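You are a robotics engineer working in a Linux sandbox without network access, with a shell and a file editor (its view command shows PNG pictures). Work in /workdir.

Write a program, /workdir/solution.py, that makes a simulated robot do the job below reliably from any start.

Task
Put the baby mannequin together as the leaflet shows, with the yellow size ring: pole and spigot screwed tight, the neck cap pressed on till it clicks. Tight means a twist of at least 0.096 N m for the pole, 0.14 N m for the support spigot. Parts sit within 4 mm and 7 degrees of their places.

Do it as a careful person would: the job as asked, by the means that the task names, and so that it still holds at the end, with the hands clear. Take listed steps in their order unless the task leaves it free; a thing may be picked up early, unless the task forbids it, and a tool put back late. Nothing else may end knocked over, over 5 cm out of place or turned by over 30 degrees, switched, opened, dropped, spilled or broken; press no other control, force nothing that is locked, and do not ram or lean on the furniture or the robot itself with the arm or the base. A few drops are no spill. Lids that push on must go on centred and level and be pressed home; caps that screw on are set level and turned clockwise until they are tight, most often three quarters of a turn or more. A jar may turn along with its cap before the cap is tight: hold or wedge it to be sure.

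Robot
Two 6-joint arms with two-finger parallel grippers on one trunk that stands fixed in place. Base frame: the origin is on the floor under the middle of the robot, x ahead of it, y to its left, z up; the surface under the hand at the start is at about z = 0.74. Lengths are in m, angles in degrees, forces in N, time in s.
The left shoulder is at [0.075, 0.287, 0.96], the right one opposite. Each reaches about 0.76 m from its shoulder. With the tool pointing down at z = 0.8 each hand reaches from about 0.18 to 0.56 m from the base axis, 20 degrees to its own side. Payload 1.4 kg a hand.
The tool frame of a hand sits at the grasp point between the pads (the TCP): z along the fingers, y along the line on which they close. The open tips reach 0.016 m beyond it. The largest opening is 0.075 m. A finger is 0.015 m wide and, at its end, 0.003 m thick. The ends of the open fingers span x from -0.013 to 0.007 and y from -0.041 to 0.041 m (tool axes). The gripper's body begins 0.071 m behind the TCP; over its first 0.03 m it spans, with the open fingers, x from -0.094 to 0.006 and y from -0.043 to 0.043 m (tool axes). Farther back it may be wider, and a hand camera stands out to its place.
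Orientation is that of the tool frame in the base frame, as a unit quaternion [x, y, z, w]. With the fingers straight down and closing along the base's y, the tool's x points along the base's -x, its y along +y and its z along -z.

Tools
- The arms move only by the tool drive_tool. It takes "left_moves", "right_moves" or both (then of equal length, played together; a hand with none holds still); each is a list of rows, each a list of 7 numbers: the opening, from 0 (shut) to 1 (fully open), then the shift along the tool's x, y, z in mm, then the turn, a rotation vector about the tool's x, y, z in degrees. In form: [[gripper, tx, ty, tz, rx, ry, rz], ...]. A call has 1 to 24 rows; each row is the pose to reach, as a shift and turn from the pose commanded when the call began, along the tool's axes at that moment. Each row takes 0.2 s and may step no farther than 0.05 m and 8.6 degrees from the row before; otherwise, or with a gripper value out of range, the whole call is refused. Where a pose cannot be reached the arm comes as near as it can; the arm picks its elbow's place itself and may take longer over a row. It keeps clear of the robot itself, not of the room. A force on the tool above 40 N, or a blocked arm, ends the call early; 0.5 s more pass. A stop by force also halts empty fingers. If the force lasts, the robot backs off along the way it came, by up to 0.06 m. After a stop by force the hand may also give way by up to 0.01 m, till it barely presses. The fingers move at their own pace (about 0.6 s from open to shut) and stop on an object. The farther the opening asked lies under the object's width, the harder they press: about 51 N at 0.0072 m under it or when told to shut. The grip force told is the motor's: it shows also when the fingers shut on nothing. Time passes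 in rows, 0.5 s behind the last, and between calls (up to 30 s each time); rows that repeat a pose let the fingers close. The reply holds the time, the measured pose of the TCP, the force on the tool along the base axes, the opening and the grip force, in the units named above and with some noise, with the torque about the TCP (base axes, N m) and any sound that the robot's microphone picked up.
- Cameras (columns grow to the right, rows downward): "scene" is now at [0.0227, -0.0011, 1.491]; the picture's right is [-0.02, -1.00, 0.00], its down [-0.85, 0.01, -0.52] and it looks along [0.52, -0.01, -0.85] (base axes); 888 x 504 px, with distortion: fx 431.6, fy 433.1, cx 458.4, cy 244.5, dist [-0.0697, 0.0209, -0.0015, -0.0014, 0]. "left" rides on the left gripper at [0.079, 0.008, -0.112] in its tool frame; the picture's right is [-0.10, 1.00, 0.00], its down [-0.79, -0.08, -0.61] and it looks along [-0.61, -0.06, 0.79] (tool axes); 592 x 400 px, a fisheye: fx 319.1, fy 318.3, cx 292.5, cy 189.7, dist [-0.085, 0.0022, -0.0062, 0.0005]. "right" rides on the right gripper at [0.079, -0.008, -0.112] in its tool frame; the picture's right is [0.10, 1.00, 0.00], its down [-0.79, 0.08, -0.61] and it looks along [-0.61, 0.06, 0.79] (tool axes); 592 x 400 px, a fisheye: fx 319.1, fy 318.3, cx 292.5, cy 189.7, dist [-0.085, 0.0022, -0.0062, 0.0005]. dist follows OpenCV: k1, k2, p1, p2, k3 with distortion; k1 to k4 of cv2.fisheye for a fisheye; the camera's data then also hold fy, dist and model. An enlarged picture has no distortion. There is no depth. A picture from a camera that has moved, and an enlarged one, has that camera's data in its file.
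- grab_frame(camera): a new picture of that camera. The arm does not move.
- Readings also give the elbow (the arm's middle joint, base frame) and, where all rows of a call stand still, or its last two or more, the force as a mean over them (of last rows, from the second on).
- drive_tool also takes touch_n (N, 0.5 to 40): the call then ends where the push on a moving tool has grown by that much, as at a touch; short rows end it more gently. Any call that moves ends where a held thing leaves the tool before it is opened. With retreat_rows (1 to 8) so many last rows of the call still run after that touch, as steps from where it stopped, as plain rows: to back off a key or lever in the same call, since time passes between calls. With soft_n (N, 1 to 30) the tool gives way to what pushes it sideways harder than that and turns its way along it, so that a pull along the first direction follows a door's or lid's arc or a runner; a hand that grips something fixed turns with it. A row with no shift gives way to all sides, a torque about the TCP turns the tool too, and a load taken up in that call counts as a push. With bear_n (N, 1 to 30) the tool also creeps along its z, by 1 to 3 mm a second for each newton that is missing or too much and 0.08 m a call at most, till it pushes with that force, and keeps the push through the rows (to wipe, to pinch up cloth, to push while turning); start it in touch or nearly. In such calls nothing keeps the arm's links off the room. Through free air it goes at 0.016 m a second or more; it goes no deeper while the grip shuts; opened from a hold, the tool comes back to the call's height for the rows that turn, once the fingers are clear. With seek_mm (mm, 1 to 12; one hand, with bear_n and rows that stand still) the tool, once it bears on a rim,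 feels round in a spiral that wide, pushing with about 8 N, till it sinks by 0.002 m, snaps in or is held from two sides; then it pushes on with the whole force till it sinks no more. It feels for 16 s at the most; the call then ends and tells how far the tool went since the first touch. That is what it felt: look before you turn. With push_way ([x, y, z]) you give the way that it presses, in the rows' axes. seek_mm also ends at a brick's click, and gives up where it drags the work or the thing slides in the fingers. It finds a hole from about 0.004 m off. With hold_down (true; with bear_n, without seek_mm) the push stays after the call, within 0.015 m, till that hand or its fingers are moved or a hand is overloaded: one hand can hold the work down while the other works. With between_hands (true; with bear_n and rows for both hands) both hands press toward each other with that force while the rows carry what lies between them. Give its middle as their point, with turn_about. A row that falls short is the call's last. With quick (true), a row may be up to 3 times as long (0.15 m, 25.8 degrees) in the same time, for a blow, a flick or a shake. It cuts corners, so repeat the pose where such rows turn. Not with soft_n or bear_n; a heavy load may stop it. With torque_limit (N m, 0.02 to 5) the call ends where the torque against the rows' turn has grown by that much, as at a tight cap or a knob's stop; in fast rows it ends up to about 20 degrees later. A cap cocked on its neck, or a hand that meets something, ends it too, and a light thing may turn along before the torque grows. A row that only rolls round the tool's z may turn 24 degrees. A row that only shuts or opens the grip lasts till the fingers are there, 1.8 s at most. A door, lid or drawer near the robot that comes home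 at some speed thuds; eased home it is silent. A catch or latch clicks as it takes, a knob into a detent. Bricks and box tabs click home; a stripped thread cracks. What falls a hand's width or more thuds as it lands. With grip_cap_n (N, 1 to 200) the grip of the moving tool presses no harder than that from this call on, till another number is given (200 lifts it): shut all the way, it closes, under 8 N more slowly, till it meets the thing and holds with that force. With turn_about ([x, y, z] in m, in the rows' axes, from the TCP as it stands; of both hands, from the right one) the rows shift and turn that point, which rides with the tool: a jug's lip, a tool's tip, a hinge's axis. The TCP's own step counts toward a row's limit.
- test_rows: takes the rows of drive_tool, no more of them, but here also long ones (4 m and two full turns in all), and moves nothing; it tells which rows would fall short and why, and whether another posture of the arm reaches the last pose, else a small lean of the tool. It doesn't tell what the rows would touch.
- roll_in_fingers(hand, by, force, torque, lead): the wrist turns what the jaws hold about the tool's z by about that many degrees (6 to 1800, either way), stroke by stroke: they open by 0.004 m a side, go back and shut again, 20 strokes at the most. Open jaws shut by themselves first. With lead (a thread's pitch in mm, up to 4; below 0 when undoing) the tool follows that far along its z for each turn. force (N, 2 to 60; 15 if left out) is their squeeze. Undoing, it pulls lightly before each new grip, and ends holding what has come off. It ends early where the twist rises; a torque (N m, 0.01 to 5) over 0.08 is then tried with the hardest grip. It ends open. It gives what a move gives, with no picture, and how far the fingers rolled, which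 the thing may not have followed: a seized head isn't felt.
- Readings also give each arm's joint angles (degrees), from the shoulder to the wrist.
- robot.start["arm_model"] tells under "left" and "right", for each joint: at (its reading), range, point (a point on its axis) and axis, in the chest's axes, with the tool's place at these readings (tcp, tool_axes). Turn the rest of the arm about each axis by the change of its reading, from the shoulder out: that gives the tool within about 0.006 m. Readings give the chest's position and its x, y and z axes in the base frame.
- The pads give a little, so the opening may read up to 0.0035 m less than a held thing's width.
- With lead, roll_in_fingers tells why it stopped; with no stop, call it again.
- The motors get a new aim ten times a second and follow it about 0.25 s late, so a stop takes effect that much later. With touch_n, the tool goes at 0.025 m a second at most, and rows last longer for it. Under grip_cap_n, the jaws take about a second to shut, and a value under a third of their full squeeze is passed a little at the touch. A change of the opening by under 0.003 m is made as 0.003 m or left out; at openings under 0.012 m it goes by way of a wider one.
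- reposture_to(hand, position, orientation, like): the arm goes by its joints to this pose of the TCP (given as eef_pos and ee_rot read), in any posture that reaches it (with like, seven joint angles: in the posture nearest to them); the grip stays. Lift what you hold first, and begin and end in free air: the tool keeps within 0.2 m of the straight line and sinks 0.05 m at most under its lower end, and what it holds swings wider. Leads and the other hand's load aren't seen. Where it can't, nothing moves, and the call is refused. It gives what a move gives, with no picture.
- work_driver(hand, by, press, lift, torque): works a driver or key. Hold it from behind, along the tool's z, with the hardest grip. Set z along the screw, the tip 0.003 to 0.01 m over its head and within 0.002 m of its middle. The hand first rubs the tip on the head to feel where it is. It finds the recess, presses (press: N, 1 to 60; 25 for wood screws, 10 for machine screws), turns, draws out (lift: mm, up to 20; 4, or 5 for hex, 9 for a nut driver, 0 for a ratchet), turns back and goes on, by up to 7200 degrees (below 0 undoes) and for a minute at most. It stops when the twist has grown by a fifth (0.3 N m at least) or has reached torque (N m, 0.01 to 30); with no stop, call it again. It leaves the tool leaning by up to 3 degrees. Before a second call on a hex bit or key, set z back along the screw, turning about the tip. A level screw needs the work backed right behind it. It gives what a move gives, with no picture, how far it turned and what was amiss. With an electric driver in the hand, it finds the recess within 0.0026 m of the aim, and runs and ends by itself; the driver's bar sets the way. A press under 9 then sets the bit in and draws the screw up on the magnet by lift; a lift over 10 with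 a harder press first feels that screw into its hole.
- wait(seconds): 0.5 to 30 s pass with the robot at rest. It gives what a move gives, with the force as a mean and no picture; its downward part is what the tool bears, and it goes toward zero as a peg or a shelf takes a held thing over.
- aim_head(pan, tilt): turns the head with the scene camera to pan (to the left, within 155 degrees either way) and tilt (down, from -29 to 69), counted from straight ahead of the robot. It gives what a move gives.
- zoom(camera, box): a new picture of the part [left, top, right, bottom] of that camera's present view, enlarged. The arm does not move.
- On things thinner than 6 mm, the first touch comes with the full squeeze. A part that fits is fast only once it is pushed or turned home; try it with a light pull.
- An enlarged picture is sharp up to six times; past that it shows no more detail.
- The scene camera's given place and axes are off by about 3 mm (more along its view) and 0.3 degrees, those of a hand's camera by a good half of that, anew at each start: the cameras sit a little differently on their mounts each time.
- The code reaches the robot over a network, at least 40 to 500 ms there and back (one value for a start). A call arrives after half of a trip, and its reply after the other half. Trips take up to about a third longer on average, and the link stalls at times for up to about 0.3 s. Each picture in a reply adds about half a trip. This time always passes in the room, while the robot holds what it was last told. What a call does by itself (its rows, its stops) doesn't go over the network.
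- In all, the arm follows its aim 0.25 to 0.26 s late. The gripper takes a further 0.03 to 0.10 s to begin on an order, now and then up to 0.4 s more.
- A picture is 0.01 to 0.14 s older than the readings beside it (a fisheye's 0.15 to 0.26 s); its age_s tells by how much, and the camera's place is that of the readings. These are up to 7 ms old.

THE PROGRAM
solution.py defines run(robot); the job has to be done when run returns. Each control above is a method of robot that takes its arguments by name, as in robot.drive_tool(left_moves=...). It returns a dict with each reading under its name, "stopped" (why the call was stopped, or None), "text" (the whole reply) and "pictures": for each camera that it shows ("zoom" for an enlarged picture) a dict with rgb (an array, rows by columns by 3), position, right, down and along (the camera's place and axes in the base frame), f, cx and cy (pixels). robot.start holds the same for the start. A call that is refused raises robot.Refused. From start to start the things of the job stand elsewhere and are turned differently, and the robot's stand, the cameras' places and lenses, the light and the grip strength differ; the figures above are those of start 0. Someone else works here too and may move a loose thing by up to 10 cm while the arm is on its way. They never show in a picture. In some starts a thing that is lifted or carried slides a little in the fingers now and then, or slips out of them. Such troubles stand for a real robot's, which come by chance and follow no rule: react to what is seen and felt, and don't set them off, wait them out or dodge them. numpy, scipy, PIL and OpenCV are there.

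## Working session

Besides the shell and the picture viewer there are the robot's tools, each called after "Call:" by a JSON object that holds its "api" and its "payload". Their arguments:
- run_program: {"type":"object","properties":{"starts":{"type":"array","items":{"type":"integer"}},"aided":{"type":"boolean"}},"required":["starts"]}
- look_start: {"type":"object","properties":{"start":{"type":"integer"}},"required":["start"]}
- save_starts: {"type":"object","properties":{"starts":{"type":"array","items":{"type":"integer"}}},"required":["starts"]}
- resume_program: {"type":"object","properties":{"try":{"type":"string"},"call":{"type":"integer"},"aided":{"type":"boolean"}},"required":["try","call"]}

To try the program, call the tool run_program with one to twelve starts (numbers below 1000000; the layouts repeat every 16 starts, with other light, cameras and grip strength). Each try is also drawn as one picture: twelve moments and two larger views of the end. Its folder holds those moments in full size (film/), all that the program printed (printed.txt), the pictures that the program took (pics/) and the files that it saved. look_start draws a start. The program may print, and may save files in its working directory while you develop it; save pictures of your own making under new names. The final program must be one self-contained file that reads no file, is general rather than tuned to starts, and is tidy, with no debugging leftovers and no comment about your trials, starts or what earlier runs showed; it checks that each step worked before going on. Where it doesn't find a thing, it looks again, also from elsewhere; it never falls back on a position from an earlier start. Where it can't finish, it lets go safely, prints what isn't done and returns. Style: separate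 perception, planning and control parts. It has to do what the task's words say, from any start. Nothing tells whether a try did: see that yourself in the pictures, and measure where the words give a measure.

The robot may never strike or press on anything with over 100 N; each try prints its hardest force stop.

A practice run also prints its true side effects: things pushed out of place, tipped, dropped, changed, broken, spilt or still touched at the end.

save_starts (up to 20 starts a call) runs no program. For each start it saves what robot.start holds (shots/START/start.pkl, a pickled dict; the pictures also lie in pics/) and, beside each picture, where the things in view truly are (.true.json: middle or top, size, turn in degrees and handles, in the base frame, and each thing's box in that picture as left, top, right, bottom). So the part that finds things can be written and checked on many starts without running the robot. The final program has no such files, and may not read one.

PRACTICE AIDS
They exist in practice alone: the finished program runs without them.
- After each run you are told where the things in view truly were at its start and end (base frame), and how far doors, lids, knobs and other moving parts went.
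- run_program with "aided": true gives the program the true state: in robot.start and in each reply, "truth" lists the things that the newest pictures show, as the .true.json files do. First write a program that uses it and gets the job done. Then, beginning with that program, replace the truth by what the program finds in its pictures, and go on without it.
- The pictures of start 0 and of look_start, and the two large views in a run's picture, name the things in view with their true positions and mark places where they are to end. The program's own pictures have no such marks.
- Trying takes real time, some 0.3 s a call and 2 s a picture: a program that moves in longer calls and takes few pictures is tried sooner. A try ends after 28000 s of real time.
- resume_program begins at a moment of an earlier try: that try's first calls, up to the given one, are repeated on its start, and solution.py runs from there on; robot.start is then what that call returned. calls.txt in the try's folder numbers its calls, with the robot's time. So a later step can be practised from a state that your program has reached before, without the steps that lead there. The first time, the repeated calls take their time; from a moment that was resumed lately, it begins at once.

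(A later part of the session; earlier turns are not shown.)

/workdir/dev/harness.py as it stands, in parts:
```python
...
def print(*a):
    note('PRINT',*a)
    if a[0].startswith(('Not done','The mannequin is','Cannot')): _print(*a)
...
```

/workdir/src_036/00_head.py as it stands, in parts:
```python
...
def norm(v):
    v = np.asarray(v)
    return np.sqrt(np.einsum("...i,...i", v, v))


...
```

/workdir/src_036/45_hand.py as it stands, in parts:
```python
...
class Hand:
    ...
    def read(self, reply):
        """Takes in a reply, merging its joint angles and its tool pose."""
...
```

```bash
cd /workdir; python - <<'E'
import re,glob,numpy as np
M=[]
for f in sorted(glob.glob('runs/03[568]_start*/out.txt')):
    L=open(f).read().split('\n')
    for i,l in enumerate(L):
        if l.startswith('  trimmed'):
            v=np.array(re.findall(r'-?\d+\.?\d*',l),float);m=np.linalg.norm(v[:3]);M.append(m)
            if m>3.5: print(f[5:17],v[:3],[x for x in L[i:i+4] if 'width' in x][:1],[x[:50] for x in L[:i] if x.startswith('plan')][-1])
print(len(M),np.percentile(M,[50,75,90,95,99]))
E
grep -c desync runs/036_start*/out.txt | tr '\n' ' '; cat dev/aim.py | head -30
```

```text
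035_start81/ [ 1.47 -0.32 -3.46] ['  width 17.0 18.0 59.7'] plan pole @96 cpu65 6.53 ['r w18 t17'] False [ 420
035_start83/ [ 0.75 -2.12 -2.82] ['  width 17.1 18.0 51.3'] plan pole @129 cpu73 1.88 ['r w18 t29'] True [482 
035_start86/ [ 3.13 -2.54 -1.54] ['  width 17.1 18.0 59.8'] plan pole @439 cpu123 3.62 ['r w18 t24'] True [394
035_start87/ [-5.44 -1.92 -0.26] ['  width 0.0 34.0 36.7'] plan yellow @268 cpu94 6.74 ['r w34 t53'] True [48
035_start89/ [-5.6   2.68 -1.26] ['  width 18.7 20.0 54.5'] plan spigot @313 cpu100 0.76 ['l w20 t44'] True [4
035_start94/ [-0.22 -4.62 -1.03] ['  width 44.9 46.32 54.2'] plan arm @323 cpu204 2.91 ['r w46 t45'] True [ 374
036_start104 [ 0.73  2.13 -3.11] ['  width 17.0 18.0 59.9'] plan pole @153 cpu80 5.69 ['r w18 t15'] False [ 54
036_start106 [-12.71  22.36 -13.28] ['  width 0.0 49.33 38.5'] plan arm @792 cpu198 9.34 ['r w49 t43', 'l w42 t16
036_start108 [ 1.81  1.69 -3.34] ['  width 17.3 18.0 58.5'] plan pole @180 cpu118 3.19 ['r w18 t37'] True [476
036_start108 [ 4.19 -1.31 -1.52] ['  width 17.0 18.0 57.4'] plan pole @313 cpu140 2.14 ['r w18 t29'] True [476
036_start109 [ 1.55 -0.33 -3.69] ['  width 18.9 20.0 59.8'] plan spigot @423 cpu117 0.3 ['r w20 t37'] True [47
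036_start109 [-0.74 -2.37 -3.18] ['  width 44.4 45.87 59.9'] plan arm @1014 cpu266 2.58 ['l w46 t29'] True [ 45
036_start110 [ 3.32  0.22 -2.58] ['  width 19.1 20.0 54.1'] plan spigot @349 cpu141 0.37 ['l w20 t37'] True [4
036_start110 [-2.43  4.54 -1.51] ['  width 46.7 48.69 53.7'] plan arm @782 cpu239 8.14 ['r w49 t45'] True [ 457
036_start96/ [-0.03 -4.   -5.59] ['  width 18.6 20.0 51.2'] plan spigot @390 cpu113 0.59 ['l w20 t44'] True [3
316 [0.95629436 1.11858166 2.19736412 3.06072209 5.71346433]
runs/036_start101/out.txt:0 runs/036_start102/out.txt:0 runs/036_start103/out.txt:0 runs/036_start104/out.txt:0 runs/036_start106/out.txt:0 runs/036_start107/out.txt:0 runs/036_start108/out.txt:0 runs/036_start109/out.txt:0 runs/036_start110/out.txt:0 runs/036_start96/out.txt:0 import sys;sys.path.insert(0,'/workdir/dev')
from lib import *
np.set_printoptions(precision=1,suppress=True,linewidth=200)
run,name,a,b=sys.argv[1],sys.argv[2],int(sys.argv[3]),int(sys.argv[4])
st=pickle.load(open(f'/workdir/runs/{run}/start.pkl','rb'));h=Hand(name,st);A=h.told(h.q)
for n,k,ar,r in pickle.load(open(f'/workdir/runs/{run}/log.pkl','rb')):
    if name+'_moves' in ar or ar.get('hand')==name:
        h.read(r)
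        if k=='reposture_to': A=pose(Rotation.from_quat(ar['orientation']).as_matrix(),ar['position'])
        else:
            row=np.array(ar[name+'_moves'][-1]);A=A@untwist(np.r_[row[1:4]*MM,row[4:]*DEG])
        if r['stopped']: A=h.told(h.q)
        qa=h.linkage.inverse(inv(h.shoulder)@A)
        if a<=n<=b: print(n,len(ar.get(name+'_moves',[])),'q',h.q/DEG,'q-aim',(h.q-qa)/DEG,'mm',(h.told(h.q)-A)[:3,3]/MM,'F',h.force,'w',round(h.width*1e3,1),r['stopped'] or '','OOR'*('out of reach' in r['text']))
```

```bash
cd /workdir; export OMP_NUM_THREADS=1; python dev/aim.py 036_start106 right 793 816 | cut -c1-170
```

```text
793 24 q [19.7 33.  84.7 17.4 99.9 55.7] q-aim [-0.  -1.4  1.1  1.7 -1.  -0.9] mm [-10.5  -1.1   0.6] F [-4.5 -2.6 -0.1] w 63.7  
794 17 q [ 30.6  65.5  52.   22.  111.5  69.7] q-aim [ 0.   0.8 -0.   0.7  0.  -0. ] mm [ -3.9  -1.7 -10.1] F [2.1 1.4 0.5] w 63.7  
798 6 q [ 29.5  73.2  41.8  24.2 111.3  68.9] q-aim [ 0.   1.4 -1.   1.4  0.2  0.1] mm [ -3.8  -2.7 -12.8] F [ 5.5  3.7 -0.5] w 63.7  
801 6 q [ 28.8  78.5  30.5  25.8 110.5  68. ] q-aim [ 0.2 -0.7 -0.6 -0.2  0.  -0.1] mm [ 3.1  4.3 12.8] F [-5.4 -2.9  0.7] w 63.7  
802 4 q [ 28.6  77.8  29.   25.7 109.9  68.3] q-aim [-0.1 -0.5 -1.5 -0.2 -0.5  0.3] mm [ 6.1  4.1 17.8] F [-5.7 -2.5  1.3] w 63.7  
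803 4 q [ 28.5  78.9  28.2  26.9 109.8  68.1] q-aim [ 0.   1.3 -0.8  1.1  0.  -0. ] mm [ -3.4  -1.7 -12.3] F [ 0.2 -0.4 -1.3] w 63.7  
804 5 q [ 28.6  78.3  28.1  26.5 109.7  68.2] q-aim [ 0.1 -0.4 -0.1 -0.5 -0.1  0.1] mm [2.2 2.3 6.9] F [-3.8 -2.2  0.8] w 63.7  
805 5 q [ 28.4  78.5  29.5  25.6 109.3  68.1] q-aim [-0.1  0.3  1.3 -1.  -0.3  0. ] mm [-1.6 -0.9 -9.9] F [-4.  -2.1 -0.7] w 63.7  
806 5 q [ 28.7  78.5  28.7  25.8 110.3  68.2] q-aim [ 0.2  0.2 -0.7  0.1  0.7  0.2] mm [1.4 1.1 3. ] F [-3.3 -1.3  0.5] w 63.7  
807 5 q [ 28.8  78.3  28.7  26.5 110.2  68.2] q-aim [ 0.2 -0.  -0.1  0.6  0.1  0.1] mm [-2.3  1.3 -0.7] F [-4.7 -2.8  0.2] w 63.7  
808 6 q [ 28.6  79.2  29.9  26.3 109.9  68.1] q-aim [ 0.   1.1  1.2 -0.3 -0.2 -0. ] mm [ -5.4  -2.2 -20.1] F [ 0.8  2.5 -0.7] w 63.7  
809 5 q [ 28.6  78.7  28.8  26.9 109.8  68.3] q-aim [ 0.  -0.3 -1.1  0.5 -0.2  0.2] mm [ 2.5  2.4 10.6] F [-4.  -2.7  1. ] w 63.7  
810 1 q [ 28.6  79.1  28.6  25.  109.9  68.3] q-aim [ 0.   0.1 -1.3 -1.4 -0.2  0.2] mm [ 7.3  5.2 12.4] F [-0.1 -0.3  1.3] w 0.0  
811 1 q [ 28.7  78.3  28.4  26.3 110.3  68.4] q-aim [ 0.1 -0.7 -1.5 -0.1  0.3  0.3] mm [ 6.7  3.9 20.2] F [-2.4 -1.5  1.4] w 68.9  
812 10 q [ 29.3  62.4  49.8  18.1 110.9  69. ] q-aim [-0.   0.1 -1.5 -0.7  0.   0.1] mm [ 6.8  3.1 11.8] F [3.3 1.7 1.4] w 68.9  
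813 2 q [ 29.3  62.2  50.7  18.  111.   68.9] q-aim [-0.   0.3  1.2  0.1 -0.1 -0.1] mm [ -4.3  -2.5 -12.3] F [-0.1 -1.  -0.6] w 68.9  
814 24 q [-13.1  21.5  86.3  41.1 100.2  32. ] q-aim [ 0.1  1.5 -0.6 -1.8  1.   1. ] mm [ 9.6 -3.9 -4.7] F [ 5.1 -1.3  1.4] w 68.9  
815 15 q [-62.    3.8  95.9  77.8  90.1   0.4] q-aim [ 0.  -0.   0.2 -0.2  0.1  0.4] mm [ 0.2 -0.3 -0.7] F [ 0.4  0.2 -0.6] w 68.9  
```

```bash
cd /workdir && ls && wc -l src/*.py && cat dev/build.sh
```

```text
dev
exp
pics
runs
shots
solution.py
src
src_030
src_033
src_035
src_036
start0
   114 src/00_head.py
   115 src/10_shapes.py
    85 src/15_parts.py
    27 src/16_rests.py
   317 src/20_fit.py
    93 src/40_kin.py
   206 src/45_hand.py
   253 src/46_find.py
   278 src/47_cell.py
   177 src/50_room.py
   101 src/52_grasps.py
    44 src/53_joints.py
   517 src/55_plans.py
   196 src/60_motion.py
   189 src/65_insert.py
   289 src/70_skills.py
   182 src/80_job.py
  3183 total
#!/bin/bash
# dev/build.sh [experiment.py]: solution.py = src + harness (+ experiment);  dev/build.sh final: src without the dev lines
cd /workdir
if [ "$1" = final ]; then cat src/*.py | grep -v -E '^\s*(note|report|mark|heard|gaps|planned|stage)\(' > solution.py
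else cat src/*.py dev/harness.py $1 > solution.py; fi
python -c "import ast;ast.parse(open('solution.py').read())"
```

```bash
cd /workdir && cat src/70_skills.py
```

```text
class Screwing:
    """Turns a part that stands on its thread, stroke by stroke, till it is tight."""
    OPENING, BEARING = 0.044, 4.0

    def __init__(self, drive, body, first, last):
        self.cell, self.hand, self.drive, self.body = drive.cell, drive.hand, drive, body
        self.first, self.last, self.foot = first, last, body.chain()[-1]
        self.needed, height = THREADS[body.name]
        self.level = apply(body.world(), UP * height)[2] - 2 * MM

    def tool(self, azimuth, rise=0.0):
        return pose(leaning(azimuth, 0), (*self.foot.world()[:2, 3], self.level + rise))

    def azimuth(self):
        middle = (self.first + self.last) / 2
        return middle + wrap(yaw_of(self.hand.tool.T) + np.pi - middle)

    def twist(self, by):
        """Turns the tool clockwise about the thread, bearing down meanwhile; gives the torque it meets."""
        hand, drive, T = self.hand, self.drive, self.hand.tool.T
        angles = np.linspace(0, -by, int(by / (7 * DEG)) + 2)
        postures = np.array([hand.solve(turn(UP * a, self.foot.world()[:3, 3]) @ T) for a in angles])
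        bearing = [hand.linkage.jacobian(q)[2] * -self.BEARING / drive.STIFFNESS for q in postures[1:]]
        aims = drive.led(postures)[0] + bearing
        return drive.command([*aims, aims[-1]])[hand.name + "_torque"][2]

    def take(self):
        """Shuts the fingers on the part at the stroke's beginning."""
        hand, drive = self.hand, self.drive
        self.foot.unsettle(0.5)
        self.cell.confirm([self.cell.view(hand)], [self.foot], [hand], 3 * MM)
        drive.reach(self.tool(self.first), within=4 * MM)
        drive.trim(self.tool(self.first, hand.tool.T[2, 3] - self.level), within=1.5 * MM, tries=3)
        drive.set_grip(0, grip_cap_n=200)
        if hand.width < 0.012:
            raise Trouble(f"the {self.body.name} is not between the fingers")

    def run(self):
        drive, torques, turned, tight = self.drive, [], 0.0, False
        while turned < (TURNS + 2.5) * 2 * np.pi and not tight:
            self.take()
            count = int((self.first - self.last) / (50 * DEG)) + 1
            for left in range(count, 0, -1):
                before = self.azimuth()
                torques.append(self.twist((before - self.last) / left))
                turned += before - self.azimuth()
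                tight = len(torques) > 8 and min(torques[-3:]) > np.median(torques[:-3]) + self.needed + 0.02
                if tight:
                    break
            note("  stroke", turned / 2 / np.pi, np.array(torques[-(count - left + 1):]), self.hand.width / MM, self.hand.squeeze, truth(self.cell, self.body), truth(self.cell, self.foot))
            drive.relax()
            drive.set_grip(self.OPENING)
            if not tight:
                drive.follow([self.hand.solve(self.tool(a)) for a in np.linspace(self.azimuth(), self.first, 20)], 0.04)
        drive.glide(UP * 0.025)
        return tight


# ======================================================================================
# Control: handling the parts
# ======================================================================================

class Handling:
    """Takes, carries, passes and sets down parts."""
    PARKED = np.array([-62, 4, 96, 78, 90, 0]) * DEG

    def __init__(self, cell, planner):
        self.cell, self.planner = cell, planner
        self.drives = {hand: Drive(cell, hand) for hand in cell.hands}

    def travel_to(self, hand, actual):
        drive = self.drives[hand]
        way = Route(self.planner.room(hand), actual, drive.grip * OPEN).find()
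        drive.follow([hand.reading(q) for q in way], 0.028 if hand.load else 0.04)

    def travel(self, hand, T):
        self.travel_to(hand, hand.solve(T) + hand.bias(hand.solve(T)))

    def parked(self, hand):
        return np.abs(hand.q - self.PARKED).max() < 8 * DEG

    def park(self, *hands):
        for hand in hands:
            if not self.parked(hand):
                self.travel_to(hand, self.PARKED + hand.bias(self.PARKED))

    def retreat(self, hand, move, free=True):
        """Moves a hand straight out, this way as far as there is room for that."""
        self.drives[hand].glide(self.planner.room(hand).way_out(move, hand.width), free=free)

    def back_off(self, hand, by=Grasps.BACKS[-1]):
        self.retreat(hand, hand.tool.T[:3, 2] * -by)

    def lift(self, hand):
        """Takes a load straight up off its host, or else up from where it lies."""
        height = self.planner.lift(hand.load)
        if height:
            self.drives[hand].glide(UP * height, 0.005, free=False)
        else:
            self.retreat(hand, UP * 0.04, free=False)

    def look_at_load(self, hand):
        hand.load.unsettle()
        self.cell.confirm(self.cell.views_of(hand.load, hand), [hand.load], [hand])

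    def grip(self, hold, body):
        """Shuts the fingers on a part, which then moves with them."""
        hand, drive = hold.hand, self.drives[hold.hand]
        T = body.world() @ hold.T
        drive.trim(T, within=1.2 * MM)
        note("  trimmed", twist(inv(T) @ hand.tool.T) * 1e3)
        drive.set_grip(0, grip_cap_n=200)
        note("  width", hand.width / MM, hold.width / MM, hand.squeeze)
        if not -8 * MM < hand.width - hold.width < 4 * MM:
            drive.set_grip(hold.span + 2 * Grasps.SPARE)
            self.back_off(hand)
            raise Trouble(f"the fingers have missed the {body.name}")
        body.join(hand.tool)
        body.T = body.T @ hold.T @ inv(hold.shut)
        body.T = shift(-EY * apply(body.T, hold.shut[:3, 3])[1]) @ body.T
        hand.load = body

    def pick(self, hold, body):
        """Takes a part and lifts it, unless a close look shows it to lie much otherwise than was thought."""
        cell, hand, drive = self.cell, hold.hand, self.drives[hold.hand]
        expected = body.world() @ hold.T
        self.park(cell.other(hand))
        self.planner.tried.append((hand, expected))
        drive.grip = self.planner.opening(hold, body) / OPEN
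        self.travel(hand, expected @ shift(UP * -Grasps.BACKS[-1]))
        body.unsettle(0.5)
        views = cell.views_of(body, hand)
        if body.name in LYING:
            cell.observe(views, [], [hand])
            if cell.reconsider(body, views + [cell.view(hand, body.middle(), 3 * body.shape.radius)]):
                return
        cell.confirm(views, [body], [hand])
        if norm((body.world() @ hold.T - expected)[:3, 3]) > 8 * MM or not self.planner.feasible(hold, body):
            return
        drive.line(body.world() @ hold.T @ shift(UP * -0.02))
        cell.confirm(cell.views_of(body, hand), [body], [hand], 3 * MM)
        drive.line(body.world() @ hold.T)
        self.grip(hold, body)
        self.lift(hand)
        self.look_at_load(hand)

    def release(self, hand, parent=None):
        """Lets the load go and backs off; takes hold of it again if it comes along."""
        cell, drive, body = self.cell, self.drives[hand], hand.load
        held, width = body.T, hand.width + 2 * MM
        opening = self.planner.opening(Hold(hand, inv(held), width), body)
        body.join(parent)
        hand.load = None
        drive.relax()
        drive.set_grip(opening)
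        self.back_off(hand)
        at_fingers = [shift(EY * side * (hand.width - width) / 2) @ held for side in (1, -1)]
        if cell.clings(body, hand, at_fingers, cell.view(hand)):
            drive.set_grip(0)
            if hand.width > 4 * MM:
                body.parent, body.T, hand.load = hand.tool, held, body
                raise Trouble(f"the {body.name} has come along with the fingers")

    def lower_to_table(self, hand, goal):
        """Sets the load down from just above this pose, and lets it go."""
        body, drive = hand.load, self.drives[hand]
        if norm(apply(body.world() - goal, body.shape.centre)[:2]) > 5 * MM:
            drive.line(shift(UP * 0.035) @ goal @ inv(body.T))
        drive.reach(shift(UP * 5 * MM) @ goal @ inv(body.T), within=4 * MM)
        for _ in range(3):
            down = UP * (TABLE_Z - 2 * MM - body.lowest())
            drive.push(apply(body.T, body.shape.centre), -1.5 * UP, [shift(down) @ hand.tool.T])
            if body.lowest() < TABLE_Z + 1.5 * MM:
                break
        drive.relax()
        note("  put down", twist(inv(goal) @ body.world()) * 1e3)
        self.release(hand)
        if body.name not in LYING and body.T[2, 2] > np.cos(15 * DEG):
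            body.T = pose(rot(swing(body.T[:3, 2], UP)) @ body.T[:3, :3], (*body.T[:2, 3], TABLE_Z))
        body.spread = 2 * body.slack()

    def put_down(self, hand, goal):
        body = hand.load
        self.travel(hand, shift(UP * 0.04) @ goal @ inv(body.T))
        self.look_at_load(hand)
        self.lower_to_table(hand, goal)
        self.cell.confirm(self.cell.views_of(body, hand), [body], [hand], 7 * MM)

    def hand_over(self, hold, body):
        cell, taker, giver = self.cell, hold.hand, self.cell.other(hold.hand)
        place = self.planner.meeting(Hold(giver, inv(body.T), giver.width), hold, self.planner.rooms([body]))
        self.park(taker)
        self.travel(giver, place @ inv(body.T))
        self.look_at_load(giver)
        self.drives[taker].grip = 1.0
        self.travel(taker, body.world() @ hold.T @ shift(UP * -0.06))
        for back in (0.025, 0):
            cell.confirm([cell.view(giver), *cell.views_of(body, taker)], [body], cell.hands)
            self.drives[taker].line(body.world() @ hold.T @ shift(UP * -back))
        self.grip(hold, body)
        giver.load = None
        self.drives[giver].set_grip(OPEN)
        self.back_off(giver, 0.06)
        self.park(giver)
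        self.look_at_load(taker)

    def shove(self, nudge, body):
        """Pushes a part along the table with shut fingers, or presses on a ring and draws it."""
        cell, hand, drive = self.cell, nudge.hand, self.drives[nudge.hand]
        self.park(cell.other(hand))
        drive.grip, start = 0.0, shift(UP * 6 * MM * nudge.on_top - body.middle()) @ nudge.tool
        self.travel(hand, shift(body.middle()) @ start @ shift(UP * -Grasps.BACKS[-1]))
        for back in (0.015, 0):
            cell.confirm(cell.views_of(body, hand), [body], [hand])
            drive.line(shift(body.middle()) @ start @ shift(UP * -back))
        start = shift(body.middle()) @ start
        drive.trim(start, Nudge.TIP, 2 * MM, 5)
        if nudge.on_top:
            drive.push(Nudge.TIP, -2 * UP, [shift(UP * -8 * MM) @ start])
        for t in np.linspace(0, 1, int(norm(nudge.move) / 0.03) + 2)[1:]:
            T = shift(nudge.move * t) @ start
            if nudge.on_top:
                drive.push(Nudge.TIP, -2.5 * UP, [shift(UP * (hand.tool.T - T)[2, 3]) @ T], 3 * MM)
            else:
                drive.line(T, 0.005, free=False)
        body.T = shift(nudge.move - unit(nudge.move) * 6 * MM) @ body.T
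        drive.glide(UP * 0.012 - hand.tool.T[:3, 2] * 0.012, free=False)
        self.back_off(hand, 0.03)
        body.unsettle(3)
        cell.confirm(cell.views_of(body, hand), [body], [hand], 10 * MM)

    def fetch(self, body, goals, rise=0.04, exact=True, depth=0):
        """Gets a part into a hand that can take it to one of the goal poses; gives that hand and pose."""
        cell, planner = self.cell, self.planner
        for _ in range(14):
            hand = cell.holder_of(body)
            hindrance = None if hand or depth > 1 else planner.hindrance(body)
            if hindrance:
                self.set_aside(hindrance, body.middle(), depth + 1)
                continue
            plan = planner.plan(body, goals, rise, exact)
            planned(cell, body, plan)
            if plan.goal is None:
                way = None if hand else next(filter(None, (find(body) for find in planner.last_resorts(body))), None)
                if way is None:
                    break
                (self.pick if isinstance(way, Hold) else self.shove)(way, body)
            elif not hand:
                self.pick(plan.holds[0], body)
            elif len(plan.holds) > 1:
                self.hand_over(plan.holds[1], body)
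            elif plan.final:
                return hand, plan.goal
            else:
                self.put_down(hand, plan.goal)
        raise Trouble(f"found no way to handle the {body.name}")

    def set_aside(self, body, away=None, depth=0):
        """Moves a part to a free place where it can be taken well when it is its turn."""
        note("set aside", body.name)
        places, rooms = self.planner.free_places(body, 6, away), self.planner.later_rooms(body)
        handy = [T for T in places if self.planner.effort(body, rooms, T) < 2.5]
        self.put_down(*self.fetch(body, handy or places, exact=False, depth=depth))

    def unload(self, hand):
        """Sets down whatever a hand holds, even if it is not sure how that sits in the fingers."""
        body = hand.load
        body.unsettle(2)
        self.cell.observe(self.cell.views_of(body, hand), [body], [hand], 8 * MM)
        if self.planner.lift(body) > 0.01 or body.lowest() < TABLE_Z + 0.01:
            self.lift(hand)
        goal = self.planner.landing_place(hand)
        self.travel(hand, shift(UP * 0.04) @ goal @ inv(body.T))
        self.lower_to_table(hand, goal)

    def recover(self, hand):
        """Leaves a hand empty and parked."""
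        drive = self.drives[hand]
        drive.relax()
        if hand.load:
            self.unload(hand)
        else:
            if hand.width > 4 * MM and drive.grip == 0:
                drive.set_grip(hand.width + Grasps.SPARE)
            if self.planner.room(hand).gap(hand.actual(), tool_balls(hand.width)) < 0.015:
                self.back_off(hand)
        self.park(hand)
```

```bash
cd /workdir && cat src/80_job.py; cat dev/harness.py
```

```text
# ======================================================================================
# The job
# ======================================================================================

class Assembly:
    STEPS = (("cover", 1), ("pole", 1), ("yellow", 1), ("spigot", 1), ("hip", 1), ("waist", 1), ("chest", 1),
             ("arm", 1), ("arm", 2), ("neck", 1), ("cap", 1))
    LOOKOUTS = np.array([(10, 9, 91, 80, 94, -65), (26, 12, 82, 62, 76, -31), (17, 10, 89, 79, 90, 2),
                         (15, 23, 67, 80, 95, 34)]) * DEG
    TRIES = 10

    def __init__(self, robot):
        self.cell = Cell(robot)
        self.planner = Planner(self.cell)
        self.handling = Handling(self.cell, self.planner)
        self.tight, self.spare_place = [], None

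    def survey(self):
        """Finds the things from the head, then from both hands, which also shows how the arms truly stand."""
        cell, handling = self.cell, self.handling
        for drive in handling.drives.values():
            drive.follow([handling.PARKED])
        cell.call("aim_head", pan=8, tilt=56)
        views = [cell.survey()]
        for hand in cell.hands:
            mounted = False
            for q in self.LOOKOUTS:
                handling.travel_to(hand, q + hand.bias(q))
                mounted = mounted or cell.find_mount(hand)
                views.append(cell.locate(hand))
            handling.park(hand)
        cell.things = [body for body in cell.things if body.name not in LYING]
        self.explore(views, ORDER + ("foot",))
        self.spare_place = next((ring.world() for ring in cell.named("blue")), None)

    def explore(self, views, names):
        """Looks for what is missing, from more and more sides, till all things of these names are found."""
        cell, handling = self.cell, self.handling
        for _ in range(7):
            hideouts = cell.seek(views)
            if not len(hideouts) or not set(names) & set(cell.missing()):
                break
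            hand, posture = self.planner.vantage(hideouts, views)
            handling.park(cell.other(hand))
            handling.travel_to(hand, posture)
            views.append(cell.locate(hand))
        handling.park(*cell.hands)

    def review(self, name, closely=False):
        """Makes sure where the things are, and above all those of this name."""
        cell = self.cell
        self.handling.park(*cell.hands)
        if closely or cell.strays(cell.overview(800.0)) or set(ORDER) & set(cell.missing()):
            view = cell.overview().freeze()
            for body in cell.strays(view):
                note("stray", truth(cell, body))
                if len(cell.family(body)) > 1:
                    cell.trace(body, [view])
                else:
                    cell.forget(body)
            cell.fallen(view)
            self.explore([view], (name, "foot"))
        if not cell.named("foot"):
            raise Trouble("the foot is not to be seen")

    def place_foot(self):
        foot = self.cell.named("foot")[0]
        place, in_the_way = self.planner.foot_place(foot)
        for body in in_the_way:
            self.handling.set_aside(body, place[:3, 3])
        if place is not None:
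            self.handling.put_down(*self.handling.fetch(foot, [place], exact=False))

    def clear_the_way(self):
        """Moves the parts that would be hard to take once the mannequin has grown."""
        planner = self.planner
        for body in [b for b in self.cell.things if b.name in ORDER[ORDER.index("hip") + 1:]]:
            now, later = (planner.effort(body, rooms) for rooms in (planner.rooms([body]), planner.later_rooms(body)))
            if later > max(planner.HARD, now + 2) or np.isinf(later) and planner.makeshift(body):
                self.handling.set_aside(body)

    def mount(self, name):
        cell, handling, joint = self.cell, self.handling, JOINTS[name]
        host = cell.mounted(joint.host)[0]
        body, goals = self.planner.next_part(name)
        before = host.world()
        hand, goal = handling.fetch(body, goals, joint.rise)
        self.planner.tried.append((hand, goal @ inv(body.T)))
        handling.travel(hand, shift(UP * joint.rise) @ goal @ inv(body.T))
        insertion = Insertion(handling.drives[hand], self.planner.room(hand), host, inv(before) @ goal)
        insertion.run()
        handling.release(hand, host)
        self.check_seat(body, insertion.seat, hand)

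    def check_seat(self, body, seat, hand):
        """Takes a part for loose again if it is seen not to be home."""
        cell, host, height = self.cell, body.parent, body.T[2, 3] - seat[2, 3]
        body.T = seat.copy()
        for member in cell.family(body):
            member.unsettle()
        body.loosen(2, 2.5)
        places = [seat] + [shift(UP * height) @ seat] * bool(height > 4 * MM)
        in_line = cell.align(cell.views_of(body, hand), body, host, places, hand)
        off, askew = norm(apply(body.T - seat, body.shape.centre)), angle(body.T[:3, 2], UP)
        note("  seat", in_line, off / MM, askew / DEG, truth(cell, body), truth(cell, host))
        if body.name != "cap" and (body.T[2, 3] - seat[2, 3] > 3.5 * MM if in_line else off > 5 * MM or askew > 7 * DEG):
            body.join(None)
            raise Trouble(f"the {body.name} is not home")
        body.T, body.spread = seat, body.slack()

    def screw(self, body):
        cell, handling = self.cell, self.handling
        hand, first, last = self.planner.strokes(body, apply(body.world(), UP * (THREADS[body.name][1] - 2 * MM)))
        note("screw", hand.name, first / DEG, last / DEG)
        screwing = Screwing(handling.drives[hand], body, first, last)
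        handling.park(cell.other(hand))
        handling.drives[hand].grip = screwing.OPENING / OPEN
        handling.travel(hand, screwing.tool(first, 0.05))
        cell.confirm([cell.view(hand), cell.view(hand, body.middle(), 0.1)], [body], [hand], 4 * MM)
        if not screwing.run():
            raise Trouble(f"the {body.name} does not get tight")
        body.T = pose(rot(UP * yaw_of(body.T)), JOINTS[body.name].seat[:3, 3] - UP * TURNS * PITCH)
        self.tight.append(body)

    def undone(self):
        """The steps that are left; the last is to put the spare ring back, if it has been pushed away."""
        steps = [(name, count) for name, count in self.STEPS if len(self.cell.mounted(name)) < count
                 or name in THREADS and self.cell.mounted(name)[0] not in self.tight]
        return steps + [("blue", 1) for ring in self.cell.named("blue") if self.spare_place is not None
                        and norm(apply(ring.world() - self.spare_place, ring.shape.centre)) > 0.04]

    def do(self, name, count, attempt):
        self.review(name)
        if name == "blue":
            for ring in self.cell.named(name):
                self.handling.put_down(*self.handling.fetch(ring, [self.spare_place], exact=False))
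        elif len(self.cell.mounted(name)) < count:
            if name == "cover" and attempt < self.TRIES / 2:
                self.place_foot()
            if name == "hip":
                self.clear_the_way()
            self.mount(name)
        if name in THREADS:
            self.screw(self.cell.mounted(name)[0])
        self.planner.tried.clear()

    def run(self):
        self.survey()
        tries = Counter()
        while self.undone() and tries[self.undone()[0]] < self.TRIES:
            step = self.undone()[0]
            tries[step] += 1
            stage(self, step)
            try:
                self.do(*step, tries[step])
                if not self.undone():
                    self.review("blue", closely=True)
            except MISHAPS as trouble:
                print(f"The {step[0]}: {trouble}.")
                stage(self, "trouble")
                self.recover()

    def recover(self):
        """Leaves both hands empty and parked, the empty ones first."""
        for hand in sorted(self.cell.hands, key=lambda hand: hand.load is not None) * 3:
            try:
                if hand.load or not self.handling.parked(hand):
                    self.handling.recover(hand)
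            except MISHAPS as trouble:
                print(f"While letting go: {trouble}.")


def run(robot):
    assembly = Assembly(robot)
    try:
        assembly.run()
    except MISHAPS as trouble:
        print(f"Cannot go on: {trouble}.")
    left = [name for name, _ in assembly.undone()]
    print("Not done: " + ", ".join(left) + "." if left else "The mannequin is put together.")

# ---------------------------------------------------------------- dev harness
import pickle, os, time, sys, traceback
from PIL import Image
np.set_printoptions(precision=2, suppress=True, linewidth=170)
NAMES={'mannequin foot':'foot','cover ring':'cover','yellow size ring':'yellow','hip piece':'hip','waist piece':'waist','chest piece':'chest','neck piece':'neck','mannequin arm':'arm','pole':'pole','support spigot':'spigot','neck cap':'cap','peg board':'board','arm holder':'holder','blue size ring':'blue'}
_out=open('out.txt','w');_print=print;START=int(os.getcwd().split('start')[-1]) if 'start' in os.getcwd() else -1
def _r(x): return round(float(x),2) if isinstance(x,(float,np.floating)) else type(x)(_r(y) for y in x) if isinstance(x,(list,tuple)) else x
def note(*a): _print(*[_r(x) for x in a],file=_out,flush=True)
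def print(*a):
    note('PRINT',*a)
    if a[0].startswith(('Not done','The mannequin is','Cannot')): _print(*a)
class Spy:
    def __init__(s,robot): s.r=robot;s.start=robot.start;s.Refused=robot.Refused;s.n=0;s.troubles=0;s.log=[];s.truth=robot.start.get('truth');s.last=robot.start;s.spent={};s.t0=time.time();s.time=0
    def __getattr__(s,k):
        def f(**a):
            t=time.time();r=getattr(s.r,k)(**a);s.n+=1;s.last=r;u=s.spent.setdefault(k,[0,0]);u[0]+=1;u[1]+=time.time()-t;s.time=r.get('time',s.time)
            if r.get('truth') and r.get('pictures'): s.truth=r['truth']+[t for t in s.truth or [] if t['name'] not in [u['name'] for u in r['truth']]]
            s.log.append((s.n,k,a,{x:y for x,y in r.items() if x not in('pictures','truth')}));return r
        return f
_vi=View.__init__
def _keep(self,picture,*a): _vi(self,picture,*a);self.rgb=picture['rgb']
View.__init__=_keep
def rgb_of(v):
    w,b,g=cv2.split(v.tones)[:3];m=b-g/3;return (np.exp(cv2.merge([m+w/2,m+g,m-w/2]))-10).clip(0,255).astype(np.uint8)
def draw(view,fit=None,bodies=()):
    big=view.rgb.shape[:2]!=view.tones.shape[:2];img=rgb_of(view) if big else view.rgb.copy()
    es=[e for e in fit.edges if e.view is view] if fit else [Edges(view,b,list(bodies),.002,300) for b in bodies]
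    for e in es:
        if not e.count: continue
        P=view.project(apply(e.body.world(),e.local));fo=e.found if fit else np.ones(len(P))
        for p,f in zip(P,fo): cv2.circle(img,tuple(int(x) for x in p*16),14,(0,255,0) if f>.4 else (255,0,0),-1,cv2.LINE_AA,4)
    return img
def sheet(name,imgs):
    im=Image.new('RGB',(sum(i.shape[1] for i in imgs),max(i.shape[0] for i in imgs)));x=0
    for i in imgs: im.paste(Image.fromarray(i),(x,0));x+=i.shape[1]
    im.save(name+'.jpg',quality=85)
def truth(cell,b):
    ts=[t for t in cell.robot.truth or [] if NAMES.get(t['name'])==b.name]
    if not ts: return f'<{b.name} {np.round(b.middle()*1e3).astype(int)} t{np.degrees(angle(b.world()[:3,2],UP)):.0f}>'
    t=min(ts,key=lambda t:norm(t['centre']-b.middle()))
    return f"<{b.name} {np.round(np.array(t['centre'])*1e3).astype(int)} y{t['yaw']:.0f} t{t['tilt']} err {np.round((b.middle()-t['centre'])/MM,1)} t{np.degrees(angle(b.world()[:3,2],UP)):.0f}>"
def mark(body,*a): body.marks=a
def report(cell,views,sought,hands,sg,scale):
    bad,priors,fit=sg.denied,sg.priors,sg.fit
    if hands or bad or scale:
        moved={id(p.frame):p.miss() for p in priors}
        note(f'    @{cell.robot.n} look{"*" if scale else ""}{" DENIED" if bad else ""} all {fit.support()[0]:.2f}',*[f'{h.name[0]}{norm(moved[id(h.tool)][:3])/MM:.1f}' for h in hands],
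             *[f"{b.name} {[round(float(fit.support(b,v)[0]),2) for v in views]} n{fit.support(b)[1]:.0f} d{norm(moved[id(b)][:3])/MM:.1f}/{norm(moved[id(b)][3:])/DEG:.1f} {truth(cell,b)}" for b in sought])
        sheet(f'{cell.robot.n:04d}_{"_".join(b.name for b in sought)}{"_wide" if scale else ""}',[draw(v,fit) for v in views])
def heard(r):
    s=' | '.join(l for l in r['text'].split('\n') if not any(l.startswith(k) for k in("stops so far","left_","right_",'chest','head','time','truth','left joints','right joints')))[:400]
    if s.strip(): note('    HEARD',s)
def gaps(ins,what):
    g=ins.gap()/MM;note(f'  @{ins.cell.robot.n} {what}',np.array([g@ins.side,g@ins.across,g[2]]),f'of {ins.joint.travel/MM:.0f}',ins.hand.force)
def planned(cell,body,plan):
    note(f'plan {body.name} @{cell.robot.n} cpu{time.process_time():.0f}',plan.cost,[f'{h.hand.name[0]} w{h.width/MM:.0f} t{np.degrees(angle((body.world()@h.T)[:3,2],-UP)):.0f}' for h in plan.holds],plan.final,plan.goal is not None and (plan.goal[:3,3]/MM).astype(int))
def save_state(job,name):
    c=job.cell;fr={id(h.tool):h.name for h in c.hands};fr.update({id(b):i for i,b in enumerate(c.things)})
    d=dict(n=c.robot.n,head=c.head.T,things=[(b.name,b.T,b.spread,fr.get(id(b.parent)),b in job.tight) for b in c.things],table={k:v for k,v in vars(c.table).items() if k!='points'},tried=[(h.name,T) for h,T in job.planner.tried],
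      hands=[({k:getattr(h,k) for k in('errors','covariance','lash','mount','q','width')},fr.get(id(h.load)),{k:v for k,v in vars(job.handling.drives[h]).items() if k not in('cell','hand')}) for h in c.hands])
    pickle.dump(d,open(name+'.pkl','wb'))
def stage(job,step):
    r=job.cell.robot;name=step if isinstance(step,str) else f'{step[0]}{step[1]}'
    if name=='trouble': note(*traceback.format_exc().split('\n')[-12:-1:2])
    note(f'===== {name} @{r.n} sim {r.time:.0f} real {time.time()-r.t0:.0f} cpu {time.process_time():.0f}');save_state(job,f'state_{r.n:04d}_{name}')
    r.troubles+=name=='trouble'
    if r.troubles>MAX_TROUBLES or time.time()-r.t0>MAX_MINUTES*60: raise Enough()
class Enough(Exception): pass
MAX_TROUBLES,MAX_MINUTES=7,75
def restore(job,d,now=None):
    c=job.cell;c.head=Frame(d['head']);c.things=[Body(n,SHAPES[n],T) for n,T,*_ in d['things']];c.table=t=Table.__new__(Table);vars(t).update(d['table'])
    t.points=np.dstack([np.moveaxis(np.indices(t.SIZE),0,-1)*t.CELL+t.CORNER,np.full(t.SIZE,TABLE_Z)])
    fr={h.name:h.tool for h in c.hands};fr.update(dict(enumerate(c.things)))
    for b,(_,_,sp,par,tight) in zip(c.things,d['things']): b.spread=sp;b.parent=fr.get(par);job.tight+=[b]*tight
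    job.planner.tried=[(c.hands[HANDS.index(n)],T) for n,T in d['tried']]
    for h,(v,load,dr) in zip(c.hands,d['hands']):
        vars(h).update(v);h.load=fr.get(load);vars(job.handling.drives[h]).update(dr);h._place()
        if now: h.read(now)
def finish(r):
    pickle.dump(r.log,open('log.pkl','wb'));import resource
    note('END sim',r.time,'real',round(time.time()-r.t0),'cpu',round(time.process_time()),'MB',resource.getrusage(0).ru_maxrss//1024,{k:(n,round(t)) for k,(n,t) in r.spent.items()})
_run=run;RESUME=None
def run(robot):
    spy=Spy(robot)
    if RESUME:
        d=pickle.load(open(RESUME,'rb'));now=spy.start;spy.start=pickle.load(open(os.path.dirname(RESUME)+'/start.pkl','rb'));spy.n=d['n'];Assembly.survey=lambda job: restore(job,d,now)
    pickle.dump(spy.start,open('start.pkl','wb'))
    try: _run(spy)
    except Enough: note('ABORTED');_print('ABORTED')
    except Exception as e: note(traceback.format_exc());_print('CRASH',repr(e))
    finally: finish(spy)
```

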